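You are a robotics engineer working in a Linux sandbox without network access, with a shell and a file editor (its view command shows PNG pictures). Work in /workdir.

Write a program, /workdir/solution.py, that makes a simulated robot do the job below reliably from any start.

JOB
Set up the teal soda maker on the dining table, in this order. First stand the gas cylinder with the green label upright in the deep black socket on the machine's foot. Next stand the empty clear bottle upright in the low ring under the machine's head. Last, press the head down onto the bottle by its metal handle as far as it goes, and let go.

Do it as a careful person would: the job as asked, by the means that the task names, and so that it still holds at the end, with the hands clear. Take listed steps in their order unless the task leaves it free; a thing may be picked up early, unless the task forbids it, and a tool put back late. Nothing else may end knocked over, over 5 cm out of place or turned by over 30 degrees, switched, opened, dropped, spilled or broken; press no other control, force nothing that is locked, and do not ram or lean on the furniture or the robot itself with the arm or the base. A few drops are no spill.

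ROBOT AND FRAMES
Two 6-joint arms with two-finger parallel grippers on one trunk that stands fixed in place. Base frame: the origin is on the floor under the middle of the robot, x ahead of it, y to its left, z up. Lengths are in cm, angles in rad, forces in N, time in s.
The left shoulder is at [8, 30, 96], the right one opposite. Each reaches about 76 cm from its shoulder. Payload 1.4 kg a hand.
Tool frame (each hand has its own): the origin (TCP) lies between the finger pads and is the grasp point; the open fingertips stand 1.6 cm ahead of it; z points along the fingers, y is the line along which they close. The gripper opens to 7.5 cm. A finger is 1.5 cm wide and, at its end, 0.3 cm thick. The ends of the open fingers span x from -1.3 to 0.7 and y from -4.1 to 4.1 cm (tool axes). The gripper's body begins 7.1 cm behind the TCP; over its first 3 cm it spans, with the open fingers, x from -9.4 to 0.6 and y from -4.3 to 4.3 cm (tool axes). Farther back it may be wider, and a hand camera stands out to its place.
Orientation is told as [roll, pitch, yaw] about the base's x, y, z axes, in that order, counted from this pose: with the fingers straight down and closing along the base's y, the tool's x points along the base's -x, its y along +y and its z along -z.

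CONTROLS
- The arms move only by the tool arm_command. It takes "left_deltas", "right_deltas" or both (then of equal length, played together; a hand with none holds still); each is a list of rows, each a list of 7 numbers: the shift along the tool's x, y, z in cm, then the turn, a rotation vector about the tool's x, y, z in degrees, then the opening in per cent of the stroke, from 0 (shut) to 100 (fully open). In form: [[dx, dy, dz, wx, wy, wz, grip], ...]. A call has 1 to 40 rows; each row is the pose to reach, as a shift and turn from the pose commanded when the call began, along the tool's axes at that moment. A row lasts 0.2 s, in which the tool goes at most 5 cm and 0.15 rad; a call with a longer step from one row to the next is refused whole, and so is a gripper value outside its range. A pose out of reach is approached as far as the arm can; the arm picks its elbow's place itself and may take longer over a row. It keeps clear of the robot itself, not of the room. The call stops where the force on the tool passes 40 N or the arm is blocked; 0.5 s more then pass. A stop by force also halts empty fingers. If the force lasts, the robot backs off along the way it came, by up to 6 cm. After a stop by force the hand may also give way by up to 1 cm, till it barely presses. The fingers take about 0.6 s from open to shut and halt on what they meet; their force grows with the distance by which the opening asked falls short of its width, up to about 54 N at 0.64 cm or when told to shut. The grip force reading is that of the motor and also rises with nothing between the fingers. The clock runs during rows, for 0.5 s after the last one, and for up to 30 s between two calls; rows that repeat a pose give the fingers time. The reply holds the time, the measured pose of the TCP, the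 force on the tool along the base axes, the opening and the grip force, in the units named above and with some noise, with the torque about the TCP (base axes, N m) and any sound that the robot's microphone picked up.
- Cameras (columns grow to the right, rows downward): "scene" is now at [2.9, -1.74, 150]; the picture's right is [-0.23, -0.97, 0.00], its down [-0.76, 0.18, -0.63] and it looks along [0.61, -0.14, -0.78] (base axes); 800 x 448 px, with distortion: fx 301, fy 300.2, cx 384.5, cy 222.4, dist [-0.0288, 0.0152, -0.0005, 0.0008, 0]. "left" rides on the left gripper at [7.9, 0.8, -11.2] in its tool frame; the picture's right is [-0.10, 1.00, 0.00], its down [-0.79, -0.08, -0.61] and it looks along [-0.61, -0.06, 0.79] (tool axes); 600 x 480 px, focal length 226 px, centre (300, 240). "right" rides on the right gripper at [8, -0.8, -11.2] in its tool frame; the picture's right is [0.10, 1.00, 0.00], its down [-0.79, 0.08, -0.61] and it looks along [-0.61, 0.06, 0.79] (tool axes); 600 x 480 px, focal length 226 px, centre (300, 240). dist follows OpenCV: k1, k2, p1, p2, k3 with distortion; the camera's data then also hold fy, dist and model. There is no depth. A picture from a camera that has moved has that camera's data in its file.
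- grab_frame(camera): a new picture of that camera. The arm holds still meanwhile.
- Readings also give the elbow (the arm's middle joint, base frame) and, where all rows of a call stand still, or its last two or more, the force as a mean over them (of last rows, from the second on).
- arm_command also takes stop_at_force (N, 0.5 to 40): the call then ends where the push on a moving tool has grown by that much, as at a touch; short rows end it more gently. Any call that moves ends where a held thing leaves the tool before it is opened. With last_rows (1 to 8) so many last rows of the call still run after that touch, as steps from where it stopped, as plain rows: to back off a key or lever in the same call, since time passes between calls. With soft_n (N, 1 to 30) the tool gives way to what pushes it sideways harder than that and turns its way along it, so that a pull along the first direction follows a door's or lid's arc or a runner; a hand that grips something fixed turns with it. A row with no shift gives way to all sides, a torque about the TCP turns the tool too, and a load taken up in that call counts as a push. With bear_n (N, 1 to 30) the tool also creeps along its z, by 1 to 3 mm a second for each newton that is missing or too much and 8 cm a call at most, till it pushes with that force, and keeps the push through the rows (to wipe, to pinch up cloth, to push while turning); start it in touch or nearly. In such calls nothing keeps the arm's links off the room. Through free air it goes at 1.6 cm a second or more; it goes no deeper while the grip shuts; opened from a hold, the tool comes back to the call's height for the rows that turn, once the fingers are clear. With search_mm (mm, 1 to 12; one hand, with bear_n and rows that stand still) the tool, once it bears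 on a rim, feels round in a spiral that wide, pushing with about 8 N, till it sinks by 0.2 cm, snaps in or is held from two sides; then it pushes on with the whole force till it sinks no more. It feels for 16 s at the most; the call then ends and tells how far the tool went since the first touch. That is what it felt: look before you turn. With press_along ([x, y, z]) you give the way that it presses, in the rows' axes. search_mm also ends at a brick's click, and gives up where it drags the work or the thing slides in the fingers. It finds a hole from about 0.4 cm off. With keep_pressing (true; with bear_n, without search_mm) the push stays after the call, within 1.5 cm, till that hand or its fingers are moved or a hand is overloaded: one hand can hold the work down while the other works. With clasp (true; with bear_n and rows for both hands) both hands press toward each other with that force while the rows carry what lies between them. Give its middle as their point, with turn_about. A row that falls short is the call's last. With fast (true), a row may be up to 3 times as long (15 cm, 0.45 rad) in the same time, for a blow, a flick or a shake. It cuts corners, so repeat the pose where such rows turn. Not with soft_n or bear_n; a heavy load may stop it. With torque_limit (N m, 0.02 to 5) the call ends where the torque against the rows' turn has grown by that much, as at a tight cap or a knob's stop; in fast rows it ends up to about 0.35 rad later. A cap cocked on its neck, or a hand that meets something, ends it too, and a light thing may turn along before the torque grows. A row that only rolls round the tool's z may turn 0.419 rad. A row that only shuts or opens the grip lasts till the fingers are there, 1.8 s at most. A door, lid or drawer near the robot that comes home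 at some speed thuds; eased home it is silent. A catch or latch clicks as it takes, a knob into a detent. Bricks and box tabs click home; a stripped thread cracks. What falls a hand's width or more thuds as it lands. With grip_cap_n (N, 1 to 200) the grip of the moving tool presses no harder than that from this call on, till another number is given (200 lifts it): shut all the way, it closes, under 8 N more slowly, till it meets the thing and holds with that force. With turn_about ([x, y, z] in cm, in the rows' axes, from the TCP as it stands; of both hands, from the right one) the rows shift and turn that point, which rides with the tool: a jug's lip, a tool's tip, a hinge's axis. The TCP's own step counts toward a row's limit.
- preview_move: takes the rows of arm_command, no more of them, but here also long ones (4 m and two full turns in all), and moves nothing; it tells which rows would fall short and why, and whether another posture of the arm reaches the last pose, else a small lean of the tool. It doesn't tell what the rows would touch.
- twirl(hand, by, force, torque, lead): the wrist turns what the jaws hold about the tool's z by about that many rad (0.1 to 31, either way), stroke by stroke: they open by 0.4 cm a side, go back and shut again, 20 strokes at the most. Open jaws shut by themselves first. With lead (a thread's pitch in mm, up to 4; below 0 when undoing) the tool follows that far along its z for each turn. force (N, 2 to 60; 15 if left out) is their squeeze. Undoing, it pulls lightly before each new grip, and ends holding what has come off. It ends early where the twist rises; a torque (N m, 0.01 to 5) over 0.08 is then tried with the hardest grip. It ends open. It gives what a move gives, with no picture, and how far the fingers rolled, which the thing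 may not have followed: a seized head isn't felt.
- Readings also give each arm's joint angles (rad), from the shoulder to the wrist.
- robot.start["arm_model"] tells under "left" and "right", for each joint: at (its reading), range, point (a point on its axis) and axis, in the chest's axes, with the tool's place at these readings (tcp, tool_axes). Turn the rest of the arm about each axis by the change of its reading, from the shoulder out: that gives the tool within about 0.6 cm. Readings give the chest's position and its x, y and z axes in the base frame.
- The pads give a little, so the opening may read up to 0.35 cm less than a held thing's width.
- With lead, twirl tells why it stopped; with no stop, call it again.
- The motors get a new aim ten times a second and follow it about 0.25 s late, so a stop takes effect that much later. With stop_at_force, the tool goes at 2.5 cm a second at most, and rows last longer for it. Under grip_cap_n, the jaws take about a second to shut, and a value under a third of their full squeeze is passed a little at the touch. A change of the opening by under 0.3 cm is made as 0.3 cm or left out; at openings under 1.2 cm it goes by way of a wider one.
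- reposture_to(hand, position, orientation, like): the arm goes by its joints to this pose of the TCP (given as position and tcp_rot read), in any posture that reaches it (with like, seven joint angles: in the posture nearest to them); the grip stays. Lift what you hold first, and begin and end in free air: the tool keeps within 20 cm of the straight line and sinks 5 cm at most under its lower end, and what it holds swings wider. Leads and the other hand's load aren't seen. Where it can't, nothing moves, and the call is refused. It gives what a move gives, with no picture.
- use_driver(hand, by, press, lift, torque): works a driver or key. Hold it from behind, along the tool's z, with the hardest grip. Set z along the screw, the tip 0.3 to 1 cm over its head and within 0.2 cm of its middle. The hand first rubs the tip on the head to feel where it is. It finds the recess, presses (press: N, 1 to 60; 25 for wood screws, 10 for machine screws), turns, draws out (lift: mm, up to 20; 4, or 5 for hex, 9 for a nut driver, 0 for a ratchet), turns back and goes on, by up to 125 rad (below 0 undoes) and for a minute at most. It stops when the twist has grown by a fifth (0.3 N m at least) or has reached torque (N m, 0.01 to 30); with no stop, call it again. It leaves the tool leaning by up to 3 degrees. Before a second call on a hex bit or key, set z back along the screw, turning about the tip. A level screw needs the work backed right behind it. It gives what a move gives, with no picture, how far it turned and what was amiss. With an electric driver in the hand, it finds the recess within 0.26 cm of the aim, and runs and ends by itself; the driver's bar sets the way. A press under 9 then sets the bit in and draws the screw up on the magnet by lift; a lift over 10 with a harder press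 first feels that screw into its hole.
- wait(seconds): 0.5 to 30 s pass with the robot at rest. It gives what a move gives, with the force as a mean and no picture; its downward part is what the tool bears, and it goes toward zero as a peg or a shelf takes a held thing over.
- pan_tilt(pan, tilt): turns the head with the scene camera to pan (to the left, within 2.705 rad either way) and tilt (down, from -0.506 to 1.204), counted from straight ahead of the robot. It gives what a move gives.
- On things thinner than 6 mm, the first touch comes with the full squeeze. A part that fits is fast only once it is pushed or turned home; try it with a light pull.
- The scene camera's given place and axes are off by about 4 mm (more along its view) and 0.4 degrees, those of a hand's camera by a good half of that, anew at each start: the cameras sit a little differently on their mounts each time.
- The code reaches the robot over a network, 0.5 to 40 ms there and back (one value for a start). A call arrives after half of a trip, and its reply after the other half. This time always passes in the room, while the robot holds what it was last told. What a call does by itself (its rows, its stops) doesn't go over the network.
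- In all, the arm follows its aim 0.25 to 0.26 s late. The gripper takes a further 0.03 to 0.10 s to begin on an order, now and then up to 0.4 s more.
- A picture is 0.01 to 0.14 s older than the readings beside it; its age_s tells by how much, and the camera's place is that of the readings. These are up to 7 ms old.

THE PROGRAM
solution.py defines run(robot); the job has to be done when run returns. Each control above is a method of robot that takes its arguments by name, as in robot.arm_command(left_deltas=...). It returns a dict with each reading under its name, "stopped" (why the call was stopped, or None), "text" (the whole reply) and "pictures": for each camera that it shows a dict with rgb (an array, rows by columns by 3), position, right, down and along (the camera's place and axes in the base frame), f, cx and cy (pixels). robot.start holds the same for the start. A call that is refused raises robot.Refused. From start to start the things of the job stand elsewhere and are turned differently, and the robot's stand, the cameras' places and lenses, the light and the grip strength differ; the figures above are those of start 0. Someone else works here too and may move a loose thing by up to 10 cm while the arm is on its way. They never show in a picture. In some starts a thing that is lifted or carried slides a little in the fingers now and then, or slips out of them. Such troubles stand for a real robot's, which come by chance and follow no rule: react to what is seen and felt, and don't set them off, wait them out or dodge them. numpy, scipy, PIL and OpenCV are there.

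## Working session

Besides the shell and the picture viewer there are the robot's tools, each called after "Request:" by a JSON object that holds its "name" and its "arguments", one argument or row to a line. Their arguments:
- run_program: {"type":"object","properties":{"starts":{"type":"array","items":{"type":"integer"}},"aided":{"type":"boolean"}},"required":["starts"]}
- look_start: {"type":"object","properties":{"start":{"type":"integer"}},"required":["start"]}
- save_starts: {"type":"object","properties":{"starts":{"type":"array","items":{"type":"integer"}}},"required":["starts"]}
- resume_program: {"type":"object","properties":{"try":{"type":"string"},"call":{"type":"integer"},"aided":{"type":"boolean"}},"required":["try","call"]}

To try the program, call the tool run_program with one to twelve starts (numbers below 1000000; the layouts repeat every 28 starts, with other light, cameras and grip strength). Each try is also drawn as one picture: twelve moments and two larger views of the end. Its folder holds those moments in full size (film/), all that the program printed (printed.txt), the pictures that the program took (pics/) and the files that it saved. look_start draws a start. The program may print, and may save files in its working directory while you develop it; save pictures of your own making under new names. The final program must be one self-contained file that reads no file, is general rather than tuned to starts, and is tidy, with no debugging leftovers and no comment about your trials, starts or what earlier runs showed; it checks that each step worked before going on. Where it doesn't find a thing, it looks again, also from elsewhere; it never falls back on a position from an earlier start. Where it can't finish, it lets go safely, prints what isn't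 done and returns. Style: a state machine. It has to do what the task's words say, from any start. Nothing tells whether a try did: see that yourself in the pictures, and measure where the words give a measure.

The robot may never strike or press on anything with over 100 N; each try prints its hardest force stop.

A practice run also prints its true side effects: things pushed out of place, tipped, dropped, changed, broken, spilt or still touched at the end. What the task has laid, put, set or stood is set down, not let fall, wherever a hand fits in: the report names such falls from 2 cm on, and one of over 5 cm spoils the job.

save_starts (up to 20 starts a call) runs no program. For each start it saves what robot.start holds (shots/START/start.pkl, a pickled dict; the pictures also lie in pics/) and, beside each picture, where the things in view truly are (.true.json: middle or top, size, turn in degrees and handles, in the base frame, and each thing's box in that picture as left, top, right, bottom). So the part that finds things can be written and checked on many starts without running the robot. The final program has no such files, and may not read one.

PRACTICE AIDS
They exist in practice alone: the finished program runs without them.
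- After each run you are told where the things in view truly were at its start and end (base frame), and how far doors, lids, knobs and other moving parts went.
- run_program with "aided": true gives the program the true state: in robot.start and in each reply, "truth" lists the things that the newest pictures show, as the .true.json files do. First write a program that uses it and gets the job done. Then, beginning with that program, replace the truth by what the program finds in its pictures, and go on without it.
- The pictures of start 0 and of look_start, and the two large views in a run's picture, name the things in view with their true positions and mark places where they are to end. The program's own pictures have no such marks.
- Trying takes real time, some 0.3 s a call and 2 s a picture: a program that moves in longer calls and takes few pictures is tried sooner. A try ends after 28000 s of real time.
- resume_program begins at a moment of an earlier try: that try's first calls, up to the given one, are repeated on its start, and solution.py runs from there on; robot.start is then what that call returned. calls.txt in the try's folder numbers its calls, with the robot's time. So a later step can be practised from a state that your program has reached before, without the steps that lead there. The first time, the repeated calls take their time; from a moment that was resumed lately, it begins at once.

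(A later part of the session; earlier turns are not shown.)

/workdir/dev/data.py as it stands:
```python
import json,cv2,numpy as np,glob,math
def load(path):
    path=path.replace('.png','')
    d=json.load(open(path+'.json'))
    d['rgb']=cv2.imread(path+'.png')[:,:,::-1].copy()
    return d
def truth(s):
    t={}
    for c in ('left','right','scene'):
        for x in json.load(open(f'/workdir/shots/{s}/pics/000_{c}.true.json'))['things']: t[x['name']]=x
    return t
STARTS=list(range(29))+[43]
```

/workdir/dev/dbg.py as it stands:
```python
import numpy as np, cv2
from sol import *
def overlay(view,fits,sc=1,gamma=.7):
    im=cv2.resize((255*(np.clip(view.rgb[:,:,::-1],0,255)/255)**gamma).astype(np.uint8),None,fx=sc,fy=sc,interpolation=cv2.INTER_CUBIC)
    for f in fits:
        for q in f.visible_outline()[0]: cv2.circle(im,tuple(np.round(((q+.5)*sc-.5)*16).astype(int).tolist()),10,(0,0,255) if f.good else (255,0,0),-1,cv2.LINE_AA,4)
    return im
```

```bash
cd /workdir/dev && cat p5_*.py p6_*.py
```

```text
# ------------------------------------------------------------------ planning

CARRY_HEIGHT = 2.0
CLUTTER_HEIGHT = 10.0
WORK_AREA = ((-60.0, -26.0), (32.0, 45.0), 0.0)
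PLATFORM = ((-10.0, -43.0, 0.0), (11.5, 43.0, 89.5), 0.0)
MAST = ((-10.0, -8.0, 0.0), (7.0, 8.0, 160.0), 0.0)
HAND_BALLS = len(hand_balls(0))
DIPS = np.array([-8, 0, 8, 15, 22]) * DEG

Errand = collections.namedtuple("Errand", "side vessel dip target holder")


class Room:
    """What one arm has to keep clear of: things at given frames, the table and the robot.

    `held` is a vessel with its frame in the hand. It is taken to be upright.
    """

    def __init__(self, world, side, frames, opening=FULL_OPENING, held=None, other_arm=True,
                 handle=True):
        self.side, self.opening, self.held, self.table = side, opening, held, world.table
        self.to_machine = inverse(world.frame_of(world.machine))
        self.boxes = world.machine.boxes()[not handle:]
        self.vessels = [(vessel, inverse(T)) for vessel, T in frames.items()]
        self.other = world.balls(other_side(side)) if other_arm else None
        self.zero, self.base = world.x[world.part[side, "zero"]], world.x[world.part[side, "base"]]
        self.comfort = 2.5 + 2 * world.doubt_of(side)

    def freedom(self, position, axes, load):
        """The angle that is left to the nearest joint limit or to a straight elbow."""
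        q, spare = joints_for(self.side, position - self.base[:3], axes)
        both = np.stack([q, q - load * sag(self.side, q, position, axes)]) - self.zero
        left = np.minimum(both - JOINT_LOW, JOINT_HIGH - both).min((0, -1))
        bend = both[..., 2].min(0) - STRAIGHT_ELBOW - 3 * DEG
        return np.where(spare > 0, np.minimum(left, bend / 2), spare - 0.1)

    def clearances(self, poses, load=0.0):
        """Gaps of several kinds for each pose, scaled so that 0 is a touch and 1 is ample."""
        position, axes = poses[:, :3], pose_axes(poses)
        q = joints_for(self.side, position, axes)[0]
        centres, radii = arm_balls(self.side, q, position, axes, self.opening)
        local = apply(self.to_machine, centres)
        machine = np.min([box_distance(local, *box) for box in self.boxes], 0) - radii
        clutter = np.maximum(centres[..., 2] - self.table - CLUTTER_HEIGHT,
                             -plan_distance(local, *WORK_AREA))
        hand = centres[:, :HAND_BALLS + 2]
        gaps = [machine[:, :14] * 1.5, machine[:, 14:],
                np.minimum(centres[..., 2] - self.table, clutter) - radii,
                np.minimum(box_distance(centres, *PLATFORM), box_distance(centres, *MAST)) - radii,
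                norm((hand - HUB[self.side])[..., :2]) - 7 - radii[:HAND_BALLS + 2]]
        gaps += [vessel.distance(apply(back, centres)) - radii for vessel, back in self.vessels]
        if self.other:
            apart = norm(centres[:, ::2, None] - self.other[0][::2]) - self.other[1][::2]
            gaps.append((apart.min(2) - radii[::2]) / 2.5)
        if self.held:
            gaps += self.held_gaps(position, axes)
        return np.stack([gap.min(1) / self.comfort for gap in gaps]
                        + [self.freedom(position, axes, load) / (4 * DEG)], 1)

    def held_gaps(self, position, axes):
        vessel, in_hand = self.held
        base = (position + axes @ in_hand[:3, 3])[:, None]
        local = apply(self.to_machine, base)
        beside = [np.where((local[..., 2] < high[2]) & (local[..., 2] + vessel.height > low[2]),
                           plan_distance(local, low, high, radius), np.inf)
                  for low, high, radius in self.boxes]
        gaps = [np.min(beside, 0)] + [other.distance(apply(back, base + 3 * UP))
                                      for other, back in self.vessels]
        return [gap - vessel.radius for gap in gaps]

    def risk(self, poses, load=0.0):
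        """A cost that grows as the gaps shrink. It is infinite for impossible poses."""
        risk = np.full(len(poses), np.inf)
        reached = self.freedom(poses[:, :3], pose_axes(poses), load) > 0
        if reached.any():
            gaps = self.clearances(poses[reached], load)
            risk[reached] = np.where(gaps.min(1) > 0,
                                     (1 / np.clip(gaps, 1e-6, 2) - 0.5).sum(1), np.inf)
        return risk

    def best_grips(self, points, dip, load, step=2.5 * DEG):
        """For each point, the risk and the pose of the best way to hold a vessel there."""
        swings = np.arange(-100 * DEG, 101 * DEG, step)
        swing, short = (a.ravel() for a in np.meshgrid(swings, [0.0, 0.7]))
        reach = points - HUB[self.side]
        poses = np.zeros((len(points), len(swing), 6))
        poses[..., :3], poses[..., 5] = points[:, None], dip
        poses[..., 3] = np.arctan2(reach[:, 1], reach[:, 0])[:, None] + swing
        flat = backed(poses, short[:, None]).reshape(-1, 6)
        risk = self.risk(flat, load)
        for distance in (3.5, 7.0):
            able = np.isfinite(risk)
            if able.any():
                risk[able] += 0.5 * self.risk(backed(flat[able], distance))
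        risk = risk.reshape(len(points), -1) + 2 * short + swing ** 2
        best = np.arange(len(points)), risk.argmin(1)
        return risk[best], flat.reshape(poses.shape)[best]

    def route(self, start, goal, rng, load=0.0):
        """Corner poses of a way that keeps clear, or None. Near its ends it may be as tight
        as they are."""
        ends = np.array([start, goal])
        at_ends = self.clearances(ends, load)
        roam = [18, 18, 0, 0.9, 0, 0] if self.held else [20, 20, 20, 0.9, 0, 0.5]
        low, high = ends.min(0) - np.multiply(roam, [1, 1, 0, 1, 1, 0.3]), ends.max(0) + roam
        for share in (1.0, 0.6, 0.3):
            def free(a, b):
                poses = line(a, b, 1.2)
                growth = share * np.maximum(pose_gap(poses, ends[:, None]) - 3, 0) / 18
                needed = (at_ends[:, None] - 0.04 / share + growth[..., None]).min(0)
                return (self.clearances(poses, load) >= np.minimum(needed, share)).all()

            corners = connect(start, goal, free, lambda: rng.uniform(low, high))
            if corners:
                return shorten(corners, free, rng)
        return None


def connect(start, goal, free, draw):
    """Grows two random trees until they see each other."""
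    if free(start, goal):
        return [start, goal]
    trees = [[start]], [[goal]]

    def nearest(tree, pose):
        return tree[pose_gap(np.array([branch[-1] for branch in tree]), pose).argmin()]

    for turn in range(1500):
        target = draw()
        branch = nearest(trees[turn % 2], target)
        tip = line(branch[-1], target, (3, 7, 14)[turn % 3])[0]
        if free(branch[-1], tip):
            trees[turn % 2].append(branch + [tip])
            facing = nearest(trees[1 - turn % 2], tip)
            if free(tip, facing[-1]):
                return (branch + [tip] + facing[::-1])[::-1 if turn % 2 else 1]
    return None


def shorten(corners, free, rng):
    for attempt in range(120):
        if len(corners) < 3:
            break
        i, j = np.sort(rng.choice(len(corners) - 1, 2, replace=False))
        cut = [] if attempt % 2 else [corners[k] + rng.random() * (corners[k + 1] - corners[k])
                                      for k in (i, j)]
        if free(*(cut or (corners[i], corners[j + 1]))):
            corners = corners[:i + 1] + cut + corners[j + 1:]
    return corners


def along(corners, step):
    """Evenly spaced poses along corner poses, without the first."""
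    corners = np.array(corners)
    marks = np.r_[0, np.cumsum(pose_gap(corners[1:], corners[:-1]) + 1e-6)]
    wanted = np.linspace(0, marks[-1], int(marks[-1] / step) + 2)[1:]
    return np.stack([np.interp(wanted, marks, column) for column in corners.T], 1)


def other_side(side):
    return SIDES[side == SIDES[0]]


class Planner:
    """Chooses which hand takes which vessel where."""

    def __init__(self, world, spots):
        self.world, self.spots = world, spots
        self.machine = world.frame_of(world.machine)

    def grips(self, side, vessel, bases, frames):
        """Risks and poses of holding the vessel at these places, for each dip of the hand."""
        room = Room(self.world, side, frames, vessel.loose, other_arm=False)
        step = (2.5 if len(bases) == 1 else 20) * DEG
        risks, poses = zip(*(room.best_grips(bases + vessel.grasp_height * UP, dip, vessel.weight,
                                             step) for dip in DIPS))
        return np.array(risks) + 6 * (DIPS[:, None] - 12 * DEG) ** 2, np.array(poses)

    def chains(self, vessel, base, frames):
        """Ways to bring a vessel to its holder, best first: lists of (errand, pick, place)."""
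        floor = apply(self.machine, vessel.holder.floor)
        picks = {s: self.grips(s, vessel, base[None], frames) for s in SIDES}
        drops = {s: self.grips(s, vessel, floor[None], frames) for s in SIDES}
        relays = {s: self.grips(s, vessel, self.spots, frames) for s in SIDES}
        detour = (self.crowding(vessel, frames) + 4
                  + (norm(self.spots - base) + 2 * norm(self.spots - floor)) / 30)
        ways = []

        def leg(side, starts, i, ends, j, target, holder):
            k = (starts[0][:, i] + ends[0][:, j]).argmin()
            return Errand(side, vessel, DIPS[k], target, holder), starts[1][k, i], ends[1][k, j]

        for last in SIDES:
            ways.append(((picks[last][0] + drops[last][0]).min(),
                         [leg(last, picks[last], 0, drops[last], 0, floor, vessel.holder)]))
            for first in SIDES:
                risk = ((picks[first][0] + relays[first][0]).min(0) + detour
                        + (relays[last][0] + drops[last][0]).min(0))
                ways += [(risk[i],
                          [leg(first, picks[first], 0, relays[first], i, self.spots[i], None),
                           leg(last, relays[last], i, drops[last], 0, floor, vessel.holder)])
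                         for i in best_apart(-risk, self.spots, 3, 8.0)]
        return [legs for risk, legs in sorted(ways, key=lambda way: way[0]) if np.isfinite(risk)]

    def crowding(self, vessel, frames):
        """A cost of setting the vessel down at each spot, from what stands near it."""
        things = {self.world.machine: self.machine, **frames}
        gap = np.min([thing.distance(apply(inverse(T), self.spots + 2 * UP))
                      for thing, T in things.items()], 0) - vessel.radius
        return np.where(gap > 3, 8 / np.clip(gap, 1, 8), np.inf)

    def sweep(self, legs, frames):
        """Balls that fill the room which these legs need, or None if one has no way."""
        balls = []
        for errand, pick, place in legs:
            side, vessel = errand.side, errand.vessel
            in_hand = inverse(from_pose(pick)) @ frame(pick[:3] - vessel.grasp_height * UP)
            height = errand.target[2] + lift_for(errand) + vessel.grasp_height
            room = Room(self.world, side, frames, vessel.grasp_width, (vessel, in_hand), False)
            corners = room.route(*(shifted(p, (height - p[2]) * UP) for p in (pick, place)),
                                 self.world.rng, vessel.weight)
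            if corners is None:
                return None
            poses = along([backed(pick, 8), *corners, backed(place, 8)], 3.0)
            position, axes = poses[:, :3], pose_axes(poses)
            centres, radii = arm_balls(side, joints_for(side, position, axes)[0], position, axes,
                                       FULL_OPENING)
            balls.append(np.c_[centres.reshape(-1, 3), np.tile(radii, len(poses))])
            balls.append(np.c_[position - 10 * UP, np.full(len(poses), vessel.radius)])
        return np.concatenate(balls)

    def workable(self, vessel, frames):
        """The first errand of the best way that can be gone, and the room which that way needs."""
        base = self.world.stand_of(vessel)
        for legs in self.chains(vessel, base, frames)[:5]:
            balls = self.sweep(legs, frames)
            if balls is not None:
                return legs[0][0], balls
        raise Setback(f"no way was found to bring the {vessel.name} to its place")

    def next_errand(self, vessel):
        """The next errand towards the vessel's holder. It may be to move the other one aside."""
        frames = self.world.standing(but=vessel)
        loose = [other for other in frames if not self.world.seated(other)]
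        if not loose:
            return self.workable(vessel, frames)[0]
        errand, balls = self.workable(vessel, {})
        other, base = loose[0], self.world.stand_of(loose[0])
        gaps = np.array([(other.distance(balls[:, :3] - spot) - balls[:, 3]).min()
                         for spot in (base, *self.spots)])
        if gaps[0] > 5:
            return errand
        return self.aside(other, gaps[1:]) or self.workable(vessel, frames)[0]

    def aside(self, vessel, gaps):
        """An errand that takes the vessel to a spot with a wide gap to the work, or None."""
        frames, base = self.world.standing(but=vessel), self.world.stand_of(vessel)
        floor = apply(self.machine, vessel.holder.floor)
        cost = (self.crowding(vessel, frames) + np.where(gaps > 3, 20 / np.clip(gaps, 1, 9), np.inf)
                + (norm(self.spots - base) + norm(self.spots - floor)) / 40)
        ways = []
        for side in SIDES:
            picks, puts, drops = (self.grips(side, vessel, bases, frames)
                                  for bases in (base[None], self.spots, floor[None]))
            there = picks[0] + puts[0]
            risk = there.min(0) + cost + np.minimum((puts[0] + drops[0]).min(0), 60)
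            for i in best_apart(-risk, self.spots, 3, 8.0):
                k = there[:, i].argmin()
                ways.append((risk[i], (Errand(side, vessel, DIPS[k], self.spots[i], None),
                                       picks[1][k, 0], puts[1][k, i])))
        return next((leg[0] for risk, leg in sorted(ways, key=lambda way: way[0])
                     if np.isfinite(risk) and self.sweep([leg], frames) is not None), None)


def bare_spots(world, view):
    """Places near the machine, less those where the picture shows something else than table."""
    machine, camera = world.frame_of(world.machine), world.camera(view)
    local = np.array(list(itertools.product(np.arange(-29, 20, 3.0), np.arange(-19, 33, 3.0), [0])))
    spots = apply(machine, local[world.machine.distance(local + UP) > 5])
    patch = np.concatenate([r * compass(np.arange(0, 6.28, 0.8 / r)) for r in (1, 2.2, 3.4, 4.6)])
    points = (spots[:, None] + patch).reshape(-1, 3)
    pixels = view.pixels(apply(inverse(camera), points))
    seen = sample(view.usable, pixels) > 0.99
    for shift in 2 * compass(np.arange(4) * math.pi / 2):
        seen &= ~world.hidden(view, points + shift)
        for vessel, T in world.standing().items():
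            seen &= ~vessel.crossed(*(apply(inverse(T), p) for p in (camera[:3, 3], points + shift)))
    colour = coolness(sample(view.rgb, pixels))
    odd = seen & (colour > 0.3 * np.median(colour[seen] if seen.any() else 0))
    return spots[odd.reshape(len(spots), -1).mean(1) < 0.08]


# -------------------------------------------------------------------- motion

class Arm:
    """Moves one soft arm to true poses.

    The command lies beyond the wanted joint angles by what the joints give under the weight
    that the hand bears, by their friction in the way that they last moved, and by a trim.
    Friction and trim are learnt from the readings.
    """

    def __init__(self, robot, world, side):
        self.robot, self.world, self.side = robot, world, side
        self.opening, self.squeeze, self.bearing = FULL_OPENING, 200, 0.0
        self.friction = np.array([0.15, 0.5, 0.4, 0.3, 0.2, 0.2]) * DEG
        self.anchor()

    def anchor(self):
        """Takes the arm's present place as the wanted one."""
        self.wanted = self.world.joints[self.side]
        self.trim, self.way = np.zeros(6), np.zeros(6)
        self.command = self.aim(self.wanted, self.bearing, self.trim)

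    @property
    def pose(self):
        """The true pose that the hand is told to hold."""
        return to_pose(self.world.tool(self.side, q=self.wanted))

    def aim(self, q, bearing, trim):
        q = np.clip(q - bearing * sag_at(self.side, q) + trim, JOINT_LOW, JOINT_HIGH)
        q[2] = max(q[2], STRAIGHT_ELBOW + DEG)
        return forward(self.side, q)

    def play(self, poses, bearing=None, opening=None, learn=True):
        """Goes through poses, one per row, and eases over to a new bearing and opening.
        Unless the hand touches something, what it then lags is learnt for the next move."""
        def eased(old, new):
            return np.linspace(old, old if new is None else new, len(poses) + 1)[1:]

        rows, last, way_before = [], self.command, self.way
        reached = self.world.joints[self.side] if learn else self.wanted
        for pose, self.bearing, self.opening in zip(poses, eased(self.bearing, bearing),
                                                    eased(self.opening, opening)):
            self.wanted = self.world.readings_for(self.side, from_pose(pose))
            moves = np.abs(self.wanted - reached) > 0.15 * DEG
            self.way = np.where(moves, np.sign(self.wanted - reached), self.way)
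            reached = np.where(moves, self.wanted, reached)
            aim = self.aim(self.wanted, self.bearing, self.trim + self.way * self.friction)
            twist = to_twist(inverse(last) @ aim)
            parts = int(max(norm(twist[:3]) / 4.5, norm(twist[3:]) / 0.13)) + 1
            rows += [(last @ from_twist(twist * (k + 1) / parts), self.opening)
                     for k in range(parts)]
            last = aim
        self.world.load[self.side] = self.bearing
        for first in range(0, len(rows), 40):
            self.send(rows[first:first + 40])
        if learn:
            lag = np.clip(self.wanted - self.world.joints[self.side], -3 * DEG, 3 * DEG)
            turned = self.way * way_before < 0
            more = np.clip(0.25 * lag * self.way * turned, -self.friction, 1.5 * DEG - self.friction)
            self.friction = self.friction + more
            self.trim = np.clip(self.trim + 0.75 * lag - more * self.way, -8 * DEG, 8 * DEG)

    def send(self, rows):
        back, deltas = inverse(self.command), []
        for T, width in rows:
            twist = to_twist(back @ T)
            deltas.append(np.r_[twist[:3], twist[3:] / DEG,
                                np.clip(100 * width / FULL_OPENING, 0, 100)].tolist())
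        reply = self.robot.arm_command(**{self.side + "_deltas": deltas}, grip_cap_n=self.squeeze)
        self.command = rows[-1][0]
        self.world.take_readings(reply)
        vessel = self.world.held_by(self.side)
        lost = vessel and self.world.opening[self.side] < vessel.grasp_width - 1.0
        if lost:
            self.world.forget(vessel)
            self.bearing = self.world.load[self.side] = 0.0
        if lost or reply["stopped"]:
            self.anchor()
            raise Setback(f"the {vessel.name} left the {self.side} hand" if lost
                          else f"the {self.side} arm was stopped: {reply['stopped']}")

    def travel(self, corners, speed=3.0):
        """Goes along corner poses without a halt, at `speed` cm per row."""
        poses = along(corners, 0.2)
        shares = np.linspace(0, 1, int(len(poses) * 0.26 / speed) + 3)[1:]
        shares -= 0.1 * np.sin(2 * math.pi * shares)
        self.play(poses[np.round(shares * (len(poses) - 1)).astype(int)])

    def step(self, goal, speed=1.0, **changes):
        """Goes straight to a pose near by."""
        self.play(line(self.pose, goal, speed), **changes)

    def miss(self, goal, point=(0, 0, 0)):
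        """How far a point that rides with the hand is from where the goal pose puts it."""
        return apply(self.world.tool(self.side), point) - apply(from_pose(goal), point)

    def settle(self, goal, within, point=(0, 0, 0)):
        """Steps to a pose until a point of the hand is there. Fails if it stays far off."""
        for _ in range(6):
            self.step(goal)
            if norm(self.miss(goal, point)) < within:
                return
        if norm(self.miss(goal, point)) > within + 1.0:
            raise Setback(f"the {self.side} hand does not get to its place")

    def stay(self, rows, **changes):
        self.play([self.pose] * rows, learn=False, **changes)
```

```bash
cd /workdir/dev && cat p7_*.py hook.py ed.py lg
```

```text
# --------------------------------------------------------------------- the job

NUDGE = np.array([0.25, 0.25, 0.05, 0.1 * DEG, 0.1 * DEG, 0])
LET_GO = np.array([0.4, 0.4, 0.8, 1.5 * DEG, 1.5 * DEG, 0])
MOST_PUSH = 34.0
MOST_SETBACKS = 14
MOST_STEPS = 200


def lift_for(errand):
    return errand.holder.entry if errand.holder else CARRY_HEIGHT


def rest_pose(side):
    """A pose out of the other arm's way, from which the hand's camera sees the work."""
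    out = 1 if side == "left" else -1
    return np.r_[HUB[side] + [29, 6 * out, 9], -40 * DEG * out, 0, 50 * DEG]


class Job:
    """The state machine. Each state is a method that returns the next state."""

    def __init__(self, robot):
        self.robot, self.world = robot, World()
        self.world.take_readings(robot.start)
        self.machine = self.world.machine
        self.arms = {side: Arm(robot, self.world, side) for side in SIDES}
        self.arm = self.arms["left"]
        self.errand = self.spots = None
        self.head_down = False

    def run(self):
        state, setbacks = self.begin, 0
        for _ in range(MOST_STEPS):
            try:
                state = state()
            except (Setback, self.robot.Refused) as trouble:
                print(f"{state.__name__}: {trouble}")
                setbacks += 1
                state = self.recover if setbacks < MOST_SETBACKS else None
            if state is None:
                break
        self.wind_up()

    # ---- states

    def begin(self):
        """Finds the things in the first pictures and learns how the arms lie to them."""
        world, pictures = self.world, self.robot.start["pictures"]
        self.find_all(world.view("scene", pictures["scene"]))
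        for side in SIDES:
            if side in pictures:
                view = world.view(side, pictures[side])
                for thing in list(world.parent):
                    world.follow(view, thing)
        return self.survey

    def survey(self):
        """Finds all things, looking from several places if need be."""
        world = self.world
        for view in self.viewpoints():
            if self.find_all(view):
                return self.choose
        missing = [t.name for t in (self.machine, *VESSELS) if not world.knows(t)]
        raise Setback("not found: " + ", ".join(missing))

    def choose(self):
        """Picks the first step of the job that is still to do."""
        for vessel in VESSELS:
            if not self.world.seated(vessel):
                self.errand = Planner(self.world, self.spots).next_errand(vessel)
                self.arm = self.arms[self.errand.side]
                return self.approach
        return self.reach_handle

    def approach(self):
        """Brings the open hand before the vessel, and looks whether it still stands there."""
        self.rest(self.arms[other_side(self.arm.side)])
        self.arm.stay(1, opening=FULL_OPENING)
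        self.go(self.arm, self.lookout(self.arm, self.grip_pose()))
        if not self.still_there(SHOVE * [1, 1, 0, 0, 0, 0]):
            return self.survey
        self.go(self.arm, backed(self.grip_pose(), 8))
        return self.grasp

    def grasp(self):
        """Puts the fingers round the vessel, shuts them and checks what they hold."""
        arm, vessel, world = self.arm, self.errand.vessel, self.world
        for distance, within in ((4.5, 0.3), (0, 0.2), (0, 0.2)):
            if not self.still_there(NUDGE):
                return self.recover
            arm.settle(backed(self.grip_pose(arm.pose[3]), distance), within)
        arm.squeeze = vessel.squeeze
        arm.stay(4, opening=vessel.grasp_width)
        arm.stay(3, opening=0.0)
        if abs(world.opening[arm.side] - vessel.grasp_width) > 0.6:
            raise Setback(f"the fingers did not close on the {vessel.name}")
        world.attach(vessel, arm.side)
        return self.lift

    def lift(self):
        """Takes up the weight and raises the vessel to the height at which it travels."""
        arm, errand = self.arm, self.errand
        base = self.world.frame_of(errand.vessel)[:3, 3]
        rise = max(errand.target[2] + lift_for(errand) - base[2], 0.5)
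        arm.stay(8, bearing=0.9 * errand.vessel.weight)
        goal = shifted(arm.pose, rise * UP)
        arm.play(line(arm.pose, goal, 0.7), bearing=errand.vessel.weight)
        arm.settle(goal, 0.4)
        self.check_hold()
        return self.carry

    def carry(self):
        """Carries the vessel over its target, in stages with a look after each."""
        arm, errand, world = self.arm, self.errand, self.world
        self.look("scene", dict.fromkeys(world.standing(), NUDGE))
        for _ in range(12):
            goal = self.placing_pose(lift_for(errand))
            held = errand.vessel, world.in_hand(errand.vessel)
            start = self.holding_pose(np.r_[apply(from_pose(arm.pose), held[1][:3, 3])[:2],
                                            errand.target[2] + lift_for(errand)], arm.pose[3])
            room = Room(world, arm.side, world.standing(), world.opening[arm.side], held)
            corners = room.route(start, goal, world.rng, arm.bearing)
            if corners is None:
                raise Setback(f"no way was found to carry the {errand.vessel.name}")
            poses = along(corners, 0.8)
            to_go = norm(poses[:, :3] - goal[:3])
            tight = bool(errand.holder) and to_go[0] < 13
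            count = len(poses) if to_go[0] < 13 else min(40, np.argmax(to_go < 11) + 1)
            arm.settle(start, 0.2 if tight else 0.6, held[1][:3, 3])
            for piece in np.array_split(poses[:count], count // (3 if tight else 10) + 1):
                arm.play(piece[::-1][::1 if tight else 2][::-1])
            self.check_hold()
            if count == len(poses):
                return self.set_down
        raise Setback(f"the {errand.vessel.name} did not get to its place")

    def set_down(self):
        """Lowers the vessel until it stands, and checks that it is all the way down."""
        arm, errand, world = self.arm, self.errand, self.world
        vessel, heading = errand.vessel, arm.pose[3]
        for attempt in range(7):
            aside = 0.4 * min(attempt, 1) * compass(2.4 * attempt)
            for _ in range(2 if errand.holder else 0):
                arm.settle(shifted(self.placing_pose(lift_for(errand), heading), aside), 0.12,
                           world.in_hand(vessel)[:3, 3])
                self.check_hold("scene")
                self.check_hold(other_side(arm.side))
            trim = arm.trim
            for height in np.linspace(lift_for(errand), 0, int(lift_for(errand) / 0.7) + 2):
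                arm.step(shifted(self.placing_pose(height, heading), aside), 0.4, learn=height > 0)
            arm.stay(8, bearing=-1.0)
            self.check_hold()
            if not errand.holder or world.seated(vessel):
                return self.let_go
            arm.trim = trim
            arm.stay(8, bearing=vessel.weight)
            arm.play(line(arm.pose, shifted(arm.pose, lift_for(errand) * UP), 0.5))
            self.check_hold()
        raise Setback(f"the {vessel.name} does not go into its place")

    def let_go(self):
        """Opens the hand, draws it back and looks how the vessel stands."""
        arm, vessel, world = self.arm, self.errand.vessel, self.world
        arm.play([to_pose(world.tool(arm.side))] * 3, bearing=0.0, learn=False)
        world.put(vessel, frame(self.errand.target), NUDGE)
        arm.opening = world.opening[arm.side] - 0.6
        arm.stay(5, opening=vessel.loose)
        left = arm.pose
        for distance in (0, 2.5, 5, 8):
            arm.step(backed(left, distance))
        if self.errand.holder:
            self.go(arm, self.lookout(arm, left))
            if not self.look(arm.side, {vessel: NUDGE}, LET_GO)[vessel].good:
                world.forget(vessel)
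        else:
            self.rest(arm)
        return self.survey

    def reach_handle(self):
        """Brings shut fingers just over the handle."""
        world = self.world
        _, side, pose = min((self.press_pose(side) for side in SIDES), key=lambda way: way[0])
        if pose is None:
            raise Setback("no hand reaches the handle")
        arm = self.arm = self.arms[side]
        self.rest(self.arms[other_side(side)])
        arm.squeeze = 200
        arm.stay(1, opening=0.0)
        self.go(arm, shifted(pose, 2.5 * UP))
        self.look(side)
        arm.settle(shifted(pose, 1.2 * UP), 0.25)
        return self.press

    def press(self):
        """Pushes the handle down with a growing force until it stays where it is."""
        arm, world = self.arm, self.world
        above = arm.pose
        top = apply(world.frame_of(self.machine), self.machine.HANDLE_TOP)[2] + FINGER_UNDERSIDE
        force = moving_force = deepest = 0.0
        for _ in range(60):
            depth = top - world.tool(arm.side)[2, 3]
            if deepest + 0.4 < depth < self.machine.STROKE:
                deepest, moving_force = depth, force
            else:
                force += 2.0
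            if force > MOST_PUSH or (force > moving_force + 12 and depth > 12):
                break
            goal = np.r_[above[:2], top - min(depth + 1.5, self.machine.STROKE + 1), above[3:]]
            arm.play(line(arm.pose, goal, 0.5).repeat(2, 0), bearing=-force, learn=False)
        self.machine.slide = float(np.clip(depth, 0, self.machine.STROKE))
        arm.stay(8, bearing=0.0)
        arm.travel([arm.pose, np.r_[above[:2], top - depth + 3, above[3:]]], 1.0)
        return self.check_head

    def check_head(self):
        """Looks whether the head stayed down and both vessels still stand in their places."""
        arm = self.arm
        self.go(arm, self.lookout(arm, shifted(backed(arm.pose, 8), -12 * UP)))
        self.look(arm.side, dict.fromkeys(VESSELS, 0.5 * NUDGE), LET_GO)
        self.head_down = True
        return None

    def recover(self):
        """Gets back to a known state after a setback."""
        arm, world = self.arm, self.world
        if world.held_by(arm.side):
            return self.lift
        arm.stay(4, bearing=0.0, opening=FULL_OPENING)
        if world.knows(self.machine):
            self.rest(arm)
        return self.survey

    def wind_up(self):
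        for vessel in VESSELS:
            if not self.world.seated(vessel):
                print(f"Not done: the {vessel.name} is not in its place.")
        print("Done." if self.head_down else "Not done: the head is not down.")

    # ---- looking

    def grab(self, camera):
        return self.world.view(camera, self.robot.grab_frame(camera=camera)["pictures"][camera])

    def look(self, camera, doubts=None, mishap=None):
        """Takes a picture and fits the machine and the given vessels to it."""
        view = self.grab(camera)
        self.world.follow(view, self.machine, 0.1 * NUDGE)
        return {vessel: self.world.follow(view, vessel, doubt, mishap)
                for vessel, doubt in (doubts or {}).items()}

    def find_all(self, view):
        """Confirms the things in one picture and searches it for the missing ones."""
        world = self.world
        for thing in (self.machine, *VESSELS):
            if world.knows(thing):
                fit = world.follow(view, thing, NUDGE)
                if not fit.good and fit.count >= 80 and not world.seated(thing):
                    world.forget(thing)
            if not world.knows(thing) and not world.search(view, thing) and thing is self.machine:
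                return False
        if self.spots is None:
            self.spots = bare_spots(world, view)
        return all(world.knows(vessel) for vessel in VESSELS)

    def viewpoints(self):
        """Pictures from more and more places."""
        world = self.world
        for turn, tilt in ((0, 0.9), (0.5, 1.0), (-0.5, 1.0), (0, 0.6)):
            x, y = world.frame_of(self.machine)[:2, 3] if world.knows(self.machine) else (1, 0)
            world.take_readings(self.robot.pan_tilt(pan=math.atan2(y, x) + turn, tilt=tilt))
            yield self.grab("scene")

    def still_there(self, doubt):
        """Looks with the hand's camera whether the errand's vessel stands where it did."""
        world, vessel = self.world, self.errand.vessel
        before = world.stand_of(vessel)
        if not self.look(self.arm.side, {vessel: doubt})[vessel].good:
            world.forget(vessel)
            return False
        return norm(world.stand_of(vessel) - before) < 2.5

    def check_hold(self, camera=None):
        """Looks how the vessel sits in the fingers."""
        self.look(camera or self.arm.side, {self.errand.vessel: 0.1 * SLIDE}, SLIDE)

    # ---- poses and ways

    def grip_pose(self, heading=None):
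        """The pose in which the errand's hand takes its vessel."""
        world, (side, vessel, dip, _, _) = self.world, self.errand
        point = world.stand_of(vessel) + vessel.grasp_height * UP
        room = Room(world, side, world.standing(but=vessel), vessel.loose, other_arm=False)
        (risk,), (pose,) = room.best_grips(point[None], dip, vessel.weight)
        if not np.isfinite(risk):
            raise Setback(f"the {side} hand cannot take the {vessel.name} this way")
        return pose if heading is None else np.r_[pose[:3], heading, pose[4:]]

    def holding_pose(self, base, heading):
        """The pose that holds the vessel upright with its base at a point."""
        hand = inverse(self.world.in_hand(self.errand.vessel))
        return to_pose(frame(base, rot((heading - to_pose(hand)[3]) * UP)) @ hand)

    def placing_pose(self, height, heading=None):
        """The pose that holds the vessel at some height over its target."""
        world, (side, vessel, _, target, _) = self.world, self.errand
        if heading is None:
            pose = self.holding_pose(target, self.arm.pose[3])
            room = Room(world, side, world.standing(), vessel.loose)
            (risk,), (pose,) = room.best_grips(np.r_[target[:2], pose[2]][None], pose[5],
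                                               vessel.weight)
            if not np.isfinite(risk):
                raise Setback(f"the {vessel.name} cannot be set down from this grip")
            heading = pose[3]
        return self.holding_pose(target + height * UP, heading)

    def lookout(self, arm, grip):
        """A pose from which the hand's camera sees what the grip pose would hold."""
        ways = np.array(list(itertools.product((19, 16, 13, 10), (0, 6, 12),
                                               np.arange(-60, 61, 15) * DEG,
                                               np.array([25, 35, 50]) * DEG)))
        back, rise, turn, dip = ways.T
        poses = backed(np.c_[grip[:3] + rise[:, None] * UP, grip[3] + turn, 0 * dip, dip],
                       back[:, None])
        risk = (Room(self.world, arm.side, self.world.standing()).risk(poses) - back / 8
                + rise / 20 + turn ** 2 + 3 * (dip - 35 * DEG - rise / 40) ** 2)
        if not np.isfinite(risk.min()):
            raise Setback(f"the {arm.side} hand has no room to look from")
        return poses[risk.argmin()]

    def press_pose(self, side):
        """The risk, the side and the best pose of shut fingers that lie on the handle."""
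        world = self.world
        machine = world.frame_of(self.machine)
        ways = np.array(list(itertools.product((-2, 0, 2), np.arange(-170, -5, 5) * DEG,
                                               np.array([-15, -8, 0, 10]) * DEG)))
        place, turn, dip = ways.T
        points = self.machine.HANDLE_TOP + place[:, None] * [1, 0, 0] + FINGER_UNDERSIDE * UP
        poses = np.c_[apply(machine, points + 0.8 * compass(turn)),
                      turn + math.atan2(machine[1, 0], machine[0, 0]), 0 * dip, dip]
        risk, slide = 3 * np.cos(turn) ** 2 + 20 * dip ** 2 + 0.05 * place ** 2, self.machine.slide
        for self.machine.slide in (self.machine.STROKE, self.machine.STROKE / 2, slide):
            room = Room(world, side, world.standing(), 0.0, other_arm=False, handle=False)
            risk += room.risk(shifted(poses, (2.5 - 1.2 * self.machine.slide) * UP)) / 3
        best = shifted(poses[risk.argmin()], -slide * UP)
        return risk.min(), side, best if np.isfinite(risk.min()) else None

    def go(self, arm, goal):
        world = self.world
        room = Room(world, arm.side, world.standing(), world.opening[arm.side])
        corners = room.route(arm.pose, goal, world.rng)
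        if corners is None:
            raise Setback(f"no way was found for the {arm.side} hand")
        arm.travel(corners)

    def rest(self, arm):
        if pose_gap(arm.pose, rest_pose(arm.side)) > 5:
            self.go(arm, rest_pose(arm.side))


def run(robot):
    Job(robot).run()


# ======== development hook (not in the final file)
import pickle, time, traceback, os
_Job = Job
def run(robot):
    np.set_printoptions(precision=2, suppress=True, linewidth=220)
    L = open('log.txt', 'w'); snaps = []; moves = []; S = dict(n=0, truth={}, pic=0, t=0, states=[], state='')
    def log(*a): print(*a, file=L); L.flush()
    def note(r):
        S['fresh'] = {t['name']: t for t in r.get('truth') or []}; S['truth'].update(S['fresh'])
        S['t'] = r.get('time_s', S['t'])
    def extra():
        tm = S['truth'].get('soda maker')
        if not tm: return ''
        if S['state'] == 'press': return S['fresh'].get('soda maker head', {}).get('now'), S['fresh'].get('soda maker', {}).get('centre')
        t = job.errand and S['fresh'].get(NAME[job.errand.vessel.name])
        return 'T %s %s' % (apply(inverse(frame([*tm['centre'][:2], 88.5], rot((tm['yaw'] - 180) * DEG * UP))), t['centre']).round(1), t.get('tilt')) if t else ''
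    class R:
        start = robot.start; Refused = robot.Refused
        def __getattr__(self, k):
            def f(**kw):
                r = getattr(robot, k)(**kw); S['n'] += 1; note(r)
                if k == 'grab_frame': S['pic'] = S['n']
                if r.get('stopped'): log('  !!', S['n'], r['stopped'], r['text'][-300:])
                elif k == 'arm_command' and any(w in r['text'] for w in ('sound', 'heard', 'short', 'reach')): log('  ??', S['n'], [l for l in r['text'].split('\n') if not l.startswith(('left_', 'right_', 'chest', 'head p', 'time_s'))])
                if k == 'arm_command':
                    s = 'left' if 'left_deltas' in kw else 'right'; a = job.arms[s]; T = read_tool(r, s); q = joints_for(s, T[:3, 3], T[:3, :3])[0]
                    moves.append(dict(n=S['n'], side=s, wanted=a.wanted, q=q, trim=a.trim, bearing=a.bearing, state=S['state'], width=r[s + '_grip_width'], F=r[s + '_contact_force']))
                    log('    m', S['n'], s[0], len(kw[s + '_deltas']), T[:3, 3].round(1), 'err', T[:3, 3] - forward(s, a.wanted)[:3, 3], 'lag', ((a.wanted - q) / DEG).round(1), 'b%.1f' % a.bearing, 'w', r[s + '_grip_width'], 'Fz', r[s + '_contact_force'][2], extra())
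                return r
            return f
    note(robot.start)
    job = _Job(R()); w = job.world
    NAME = {'machine': 'soda maker', 'gas cylinder': 'gas cylinder', 'bottle': 'soda bottle'}
    oa, of = w.follow, w.search
    def report(tag, view, thing):
        if not w.knows(thing): return log('  ', tag, thing.name, 'unknown')
        M = w.frame_of(w.machine); out = []; tm = S['truth'].get('soda maker')
        if tm: Mt = frame([*tm['centre'][:2], 76], rot((tm['yaw'] - 180) * DEG * UP))
        if thing is w.machine:
            out = [M[:3, 3], '%.1f' % (math.atan2(M[1, 0], M[0, 0]) / DEG)]
            if view.camera in SIDES: out += ['zero', w.x[w.part[view.camera, 'zero']] / DEG, 'base', w.x[w.part[view.camera, 'base']][:3]]
        else:
            T = inverse(M) @ w.frame_of(thing); out = [w.parent[thing], T[:3, 3], 'tilt', T[:2, 2] / DEG]; t = S['fresh'].get(NAME[thing.name])
            if w.parent[thing] in SIDES: out += ['grip', inverse(w.in_hand(thing))[:3, 3]]
            if t and tm: out += ['ERR', apply(T, 12.5 * UP) - apply(inverse(Mt), t['centre']), 'true tilt', t.get('tilt')]
        log('  ', tag, S['pic'], view.camera, thing.name[:3], *out)
    def follow(view, thing, *a, **k):
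        snap = dict(x=w.x.copy(), P=w.P.astype(np.float64), things={t.name: (w.parent[t], w.mount[t], w.pivot[t]) for t in w.parent}, joints=dict(w.joints), opening=dict(w.opening), read=dict(w.read), load=dict(w.load), give=dict(w.give), slide=w.machine.slide, pic=S['pic'], camera=view.camera, thing=thing.name, args=a, truth=dict(S['truth']), fresh=list(S['fresh']), state=S['state'])
        f = oa(view, thing, *a, **k); snap.update(support=f.support, count=f.count, good=f.good); snaps.append(snap)
        report('%s %.2f/%d d%.1f' % ('fit' if f.good else 'BAD', f.support, f.count, math.sqrt(f.twist[:6] @ np.linalg.solve(f.before, f.twist[:6]))), view, thing); return f
    def search(view, thing, *a, **k):
        r = of(view, thing, *a, **k); report('search', view, thing); return r
    w.follow, w.search = follow, search
    def wrap_state(name):
        f = getattr(job, name)
        def g():
            S['state'] = name; S['states'].append(name); e = job.errand
            log('==', name, 'call', S['n'], 't', S['t'], *((e.side, e.vessel.name, 'dip', round(e.dip / DEG), e.target) if name == 'approach' else ()))
            try: return f()
            except Exception as ex: log('  XX', repr(ex)); raise
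        g.__name__ = name; setattr(job, name, g)
    for name in 'begin survey choose approach grasp lift carry set_down let_go reach_handle press check_head recover put_back stand_up'.split():
        if hasattr(job, name): wrap_state(name)
    t0 = time.process_time()
    try: job.run()
    except Exception: print(traceback.format_exc()[-900:])
    print('calls', S['n'], 'cpu %.0f' % (time.process_time() - t0), 'grasps', S['states'].count('lift'))
    pickle.dump(dict(snaps=snaps, moves=moves), open('log.pkl', 'wb'))
def ed(f,*pairs):
    s=open('/workdir/dev/'+f).read()
    for a,b in zip(pairs[::2],pairs[1::2]):
        if isinstance(a,tuple):
            i=s.index(a[0]); j=s.index(a[1],i); s=s[:i]+b+s[j:]
        else:
            assert s.count(a)==1,(f,s.count(a),a); s=s.replace(a,b)
    open('/workdir/dev/'+f,'w').write(s)
#!/bin/sh
# lg run from to : compact log between calls
awk -v a=$2 -v b=$3 '{if($1=="m")n=$2; else if($1=="==")n=$4; else if($1=="fit"||$1=="BAD")n=$4; if(n>=a&&n<=b)print}' /workdir/runs/$1/log.txt | sed 's/  */ /g; s/\[ /[/g; s/ \]/]/g; s/ zero .*//; s/true tilt/tt/' | if [ -z "$4" ]; then sed 's/ lag \[[^]]*\]//'; else cat; fi | cut -c1-200
```

View /workdir/start0/pics/000_scene.png

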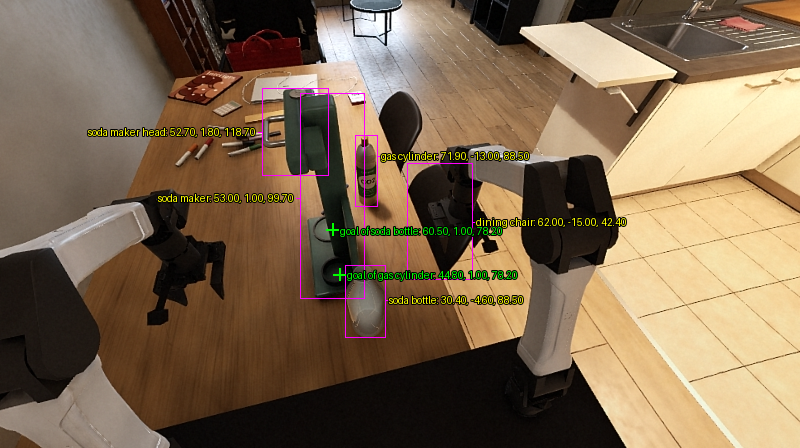

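```bash
cd /workdir && ls runs; cat dev/st.py dev/mv.py dev/t3.py dev/rp.py; cd dev; python3 st.py 008; python3 st.py 007
```

```text
003_start0
004_start0
005_start0
005_start28
005_start56
005_start84
006_start0
007_start0
008_start1
008_start2
008_start3
008_start4
008_start5
008_start6
008_start7
008_start8
from sol import *
import pickle,glob,sys
np.set_printoptions(precision=2,suppress=True,linewidth=200)
for d in sorted(sum((glob.glob(f'/workdir/runs/{a}*') for a in sys.argv[1:]),[])):
    M=pickle.load(open(d+'/log.pkl','rb'))['moves']; out=[]
    for st in('grasp','carry','set_down'):
        e=np.array([forward(m['side'],m['q'])[:3,3]-forward(m['side'],m['wanted'])[:3,3] for m in M if m['state']==st and m['wanted'][2]>45*DEG and m['bearing']>=0])
        if len(e): out+=[st,len(e),'z',np.percentile(abs(e[:,2]),[50,90,100]),'xy',np.percentile(norm(e[:,:2]),[50,90,100])]
    print(d.split('/')[-1],*out)
import pickle,sys,numpy as np
np.set_printoptions(precision=1,suppress=True,linewidth=200)
for m in pickle.load(open(f'/workdir/runs/{sys.argv[1]}/log.pkl','rb'))['moves']:
    if int(sys.argv[2])<=m['n']<=int(sys.argv[3]): print(m['n'],'want',np.degrees(m['wanted'])[1:5],'lag',np.degrees(m['wanted']-m['q']),'trim',np.degrees(m['trim'])[1:4])
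# planner test on true layouts
from dbg import *
from data import truth,STARTS
from mont import mont
import pickle,time,sys
np.set_printoptions(precision=1,suppress=True,linewidth=200)
ims=[]
for s in [int(a) for a in sys.argv[1:]] or range(28):
    d=pickle.load(open(f'../shots/{s}/start.pkl','rb'))
    class R: start=d; Refused=KeyError
    j=Job(R); t0=time.time(); j.begin(); w=j.world; M=w.frame_of(w.machine); mh=math.atan2(M[1,0],M[0,0])
    v=w.view('scene',d['pictures']['scene']); im=overlay(v,[])
    for p in v.pixels(apply(inverse(w.camera(v)),j.spots)): cv2.circle(im,(int(p[0]),int(p[1])),2,(0,255,0),-1)
    ims.append(im)
    print(s,len(j.spots),'%.1f'%(time.time()-t0),[round(w.doubt_of(x),2) for x in SIDES],apply(inverse(M),w.stand_of(BOTTLE))[:2])
    for k in range(6):
        t0=time.time()
        try: st=j.choose()
        except Setback as e: print('   ',e); break
        if st==j.reach_handle:
            for side in SIDES:
                r,_,p=j.press_pose(side); print('    press',side,round(r,1),None if p is None else (apply(inverse(M),p[:3]),(p[3:]-[mh,0,0])/DEG))
            break
        e=j.errand; g=j.grip_pose(); r,p=Room(w,e.side,w.standing(but=e.vessel),e.vessel.loose,other_arm=False).best_grips(e.target[None]+e.vessel.grasp_height*UP,e.dip,e.vessel.weight)
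        print('   ',e.side,e.vessel.name,'dip',round(e.dip/DEG),apply(inverse(M),e.target),'pick hd',round((g[3]-mh)/DEG),'place hd',round((p[0,3]-mh)/DEG),'risk',r,'%.1fs'%(time.time()-t0))
        w.put(e.vessel,frame(e.target),NUDGE)
mont(ims[:4],2,'/tmp/m.png')
# replay of single fits from a run: python3 rp.py run cols scale pic...
from dbg import *
from mont import mont
from data import load
import pickle,sys,glob
np.set_printoptions(precision=2,suppress=True,linewidth=200)
def rundir(r): return glob.glob(f'/workdir/runs/{r}')[0]
def snaps(r): return pickle.load(open(rundir(r)+'/log.pkl','rb'))['snaps']
import functools
@functools.lru_cache(None)
def picmap(r):
    g=[int(l.split()[0]) for l in open(rundir(r)+'/calls.txt') if 'grab_frame' in l]
    return dict(zip(g,[f for f in sorted(glob.glob(rundir(r)+'/pics/*.png'),key=lambda f:int(f.split('/')[-1].split('_')[0])) if '/000_' not in f]))
def restore(r,s):
    w=World(); th={t.name:t for t in (w.machine,*VESSELS)}
    w.x,w.P=s['x'].copy(),s['P'].copy()
    for k in('joints','opening','read','load','give'): setattr(w,k,dict(s[k]))
    for n,(p,m,v) in s['things'].items(): w.parent[th[n]],w.mount[th[n]],w.pivot[th[n]]=p,m,v
    w.machine.slide=s['slide']
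    v=w.view(s['camera'],load(picmap(r)[s['pic']] if s['pic'] else f"{rundir(r)}/pics/000_{s['camera']}"))
    return w,v,th
def keep(w,v,t,a):
    x,P=w.x.copy(),w.P.copy(); f=w.follow(v,t,*a); w.x,w.P=x,P; return f
if __name__=='__main__':
    r=sys.argv[1]; S=snaps(r); ims=[]; lab=[]
    for p in map(int,sys.argv[4:]):
        ss=[s for s in S if s['pic']==p]; fs=[]
        for s in ss:
            w,v,th=restore(r,s); fs.append(keep(w,v,th[s['thing']],s['args']))
        ims.append(overlay(v,fs,float(sys.argv[3]))); lab.append(f'{p} '+' '.join('%.2f/%d'%(f.support,f.count) for f in fs))
    mont(ims,int(sys.argv[2]),'/tmp/m.png',1,lab)
008_start1 grasp 22 z [0.13 0.33 0.5 ] xy [0.08 0.23 0.25] carry 48 z [0.1  0.24 0.4 ] xy [0.12 0.24 0.38] set_down 34 z [0.21 0.42 0.87] xy [0.09 0.23 0.28]
008_start2 grasp 15 z [0.17 0.91 1.04] xy [0.09 0.19 0.24] carry 31 z [0.13 0.23 0.54] xy [0.11 0.16 0.26] set_down 20 z [0.22 0.53 1.04] xy [0.09 0.12 0.17]
008_start3 grasp 18 z [0.12 0.42 0.66] xy [0.12 0.22 0.23] carry 39 z [0.1  0.28 0.51] xy [0.09 0.2  0.42] set_down 21 z [0.15 0.53 0.57] xy [0.09 0.18 0.25]
008_start4 grasp 24 z [0.12 0.27 0.36] xy [0.11 0.23 0.3 ] carry 37 z [0.09 0.19 0.54] xy [0.11 0.2  0.4 ] set_down 31 z [0.12 0.29 0.58] xy [0.09 0.15 0.3 ]
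008_start5 grasp 34 z [0.15 0.41 0.61] xy [0.12 0.26 0.33] carry 41 z [0.09 0.4  1.05] xy [0.12 0.21 0.37] set_down 22 z [0.21 0.46 0.76] xy [0.11 0.23 0.35]
008_start6 grasp 29 z [0.15 0.35 0.54] xy [0.11 0.16 0.2 ] carry 42 z [0.11 0.29 0.7 ] xy [0.1  0.19 0.45] set_down 22 z [0.2  0.42 0.8 ] xy [0.14 0.29 0.46]
008_start7 grasp 21 z [0.19 0.34 0.49] xy [0.11 0.25 0.31] carry 47 z [0.11 0.31 1.45] xy [0.11 0.2  0.4 ] set_down 42 z [0.2  1.06 2.03] xy [0.14 0.26 0.54]
008_start8 grasp 20 z [0.19 0.4  0.42] xy [0.11 0.21 0.27] carry 37 z [0.1  0.24 0.39] xy [0.11 0.23 0.26] set_down 20 z [0.15 0.47 0.81] xy [0.11 0.19 0.25]
007_start0 grasp 23 z [0.14 0.34 0.81] xy [0.11 0.23 0.48] carry 45 z [0.1  0.42 0.54] xy [0.09 0.36 0.51] set_down 37 z [0.25 0.56 0.71] xy [0.1  0.27 0.39]
```

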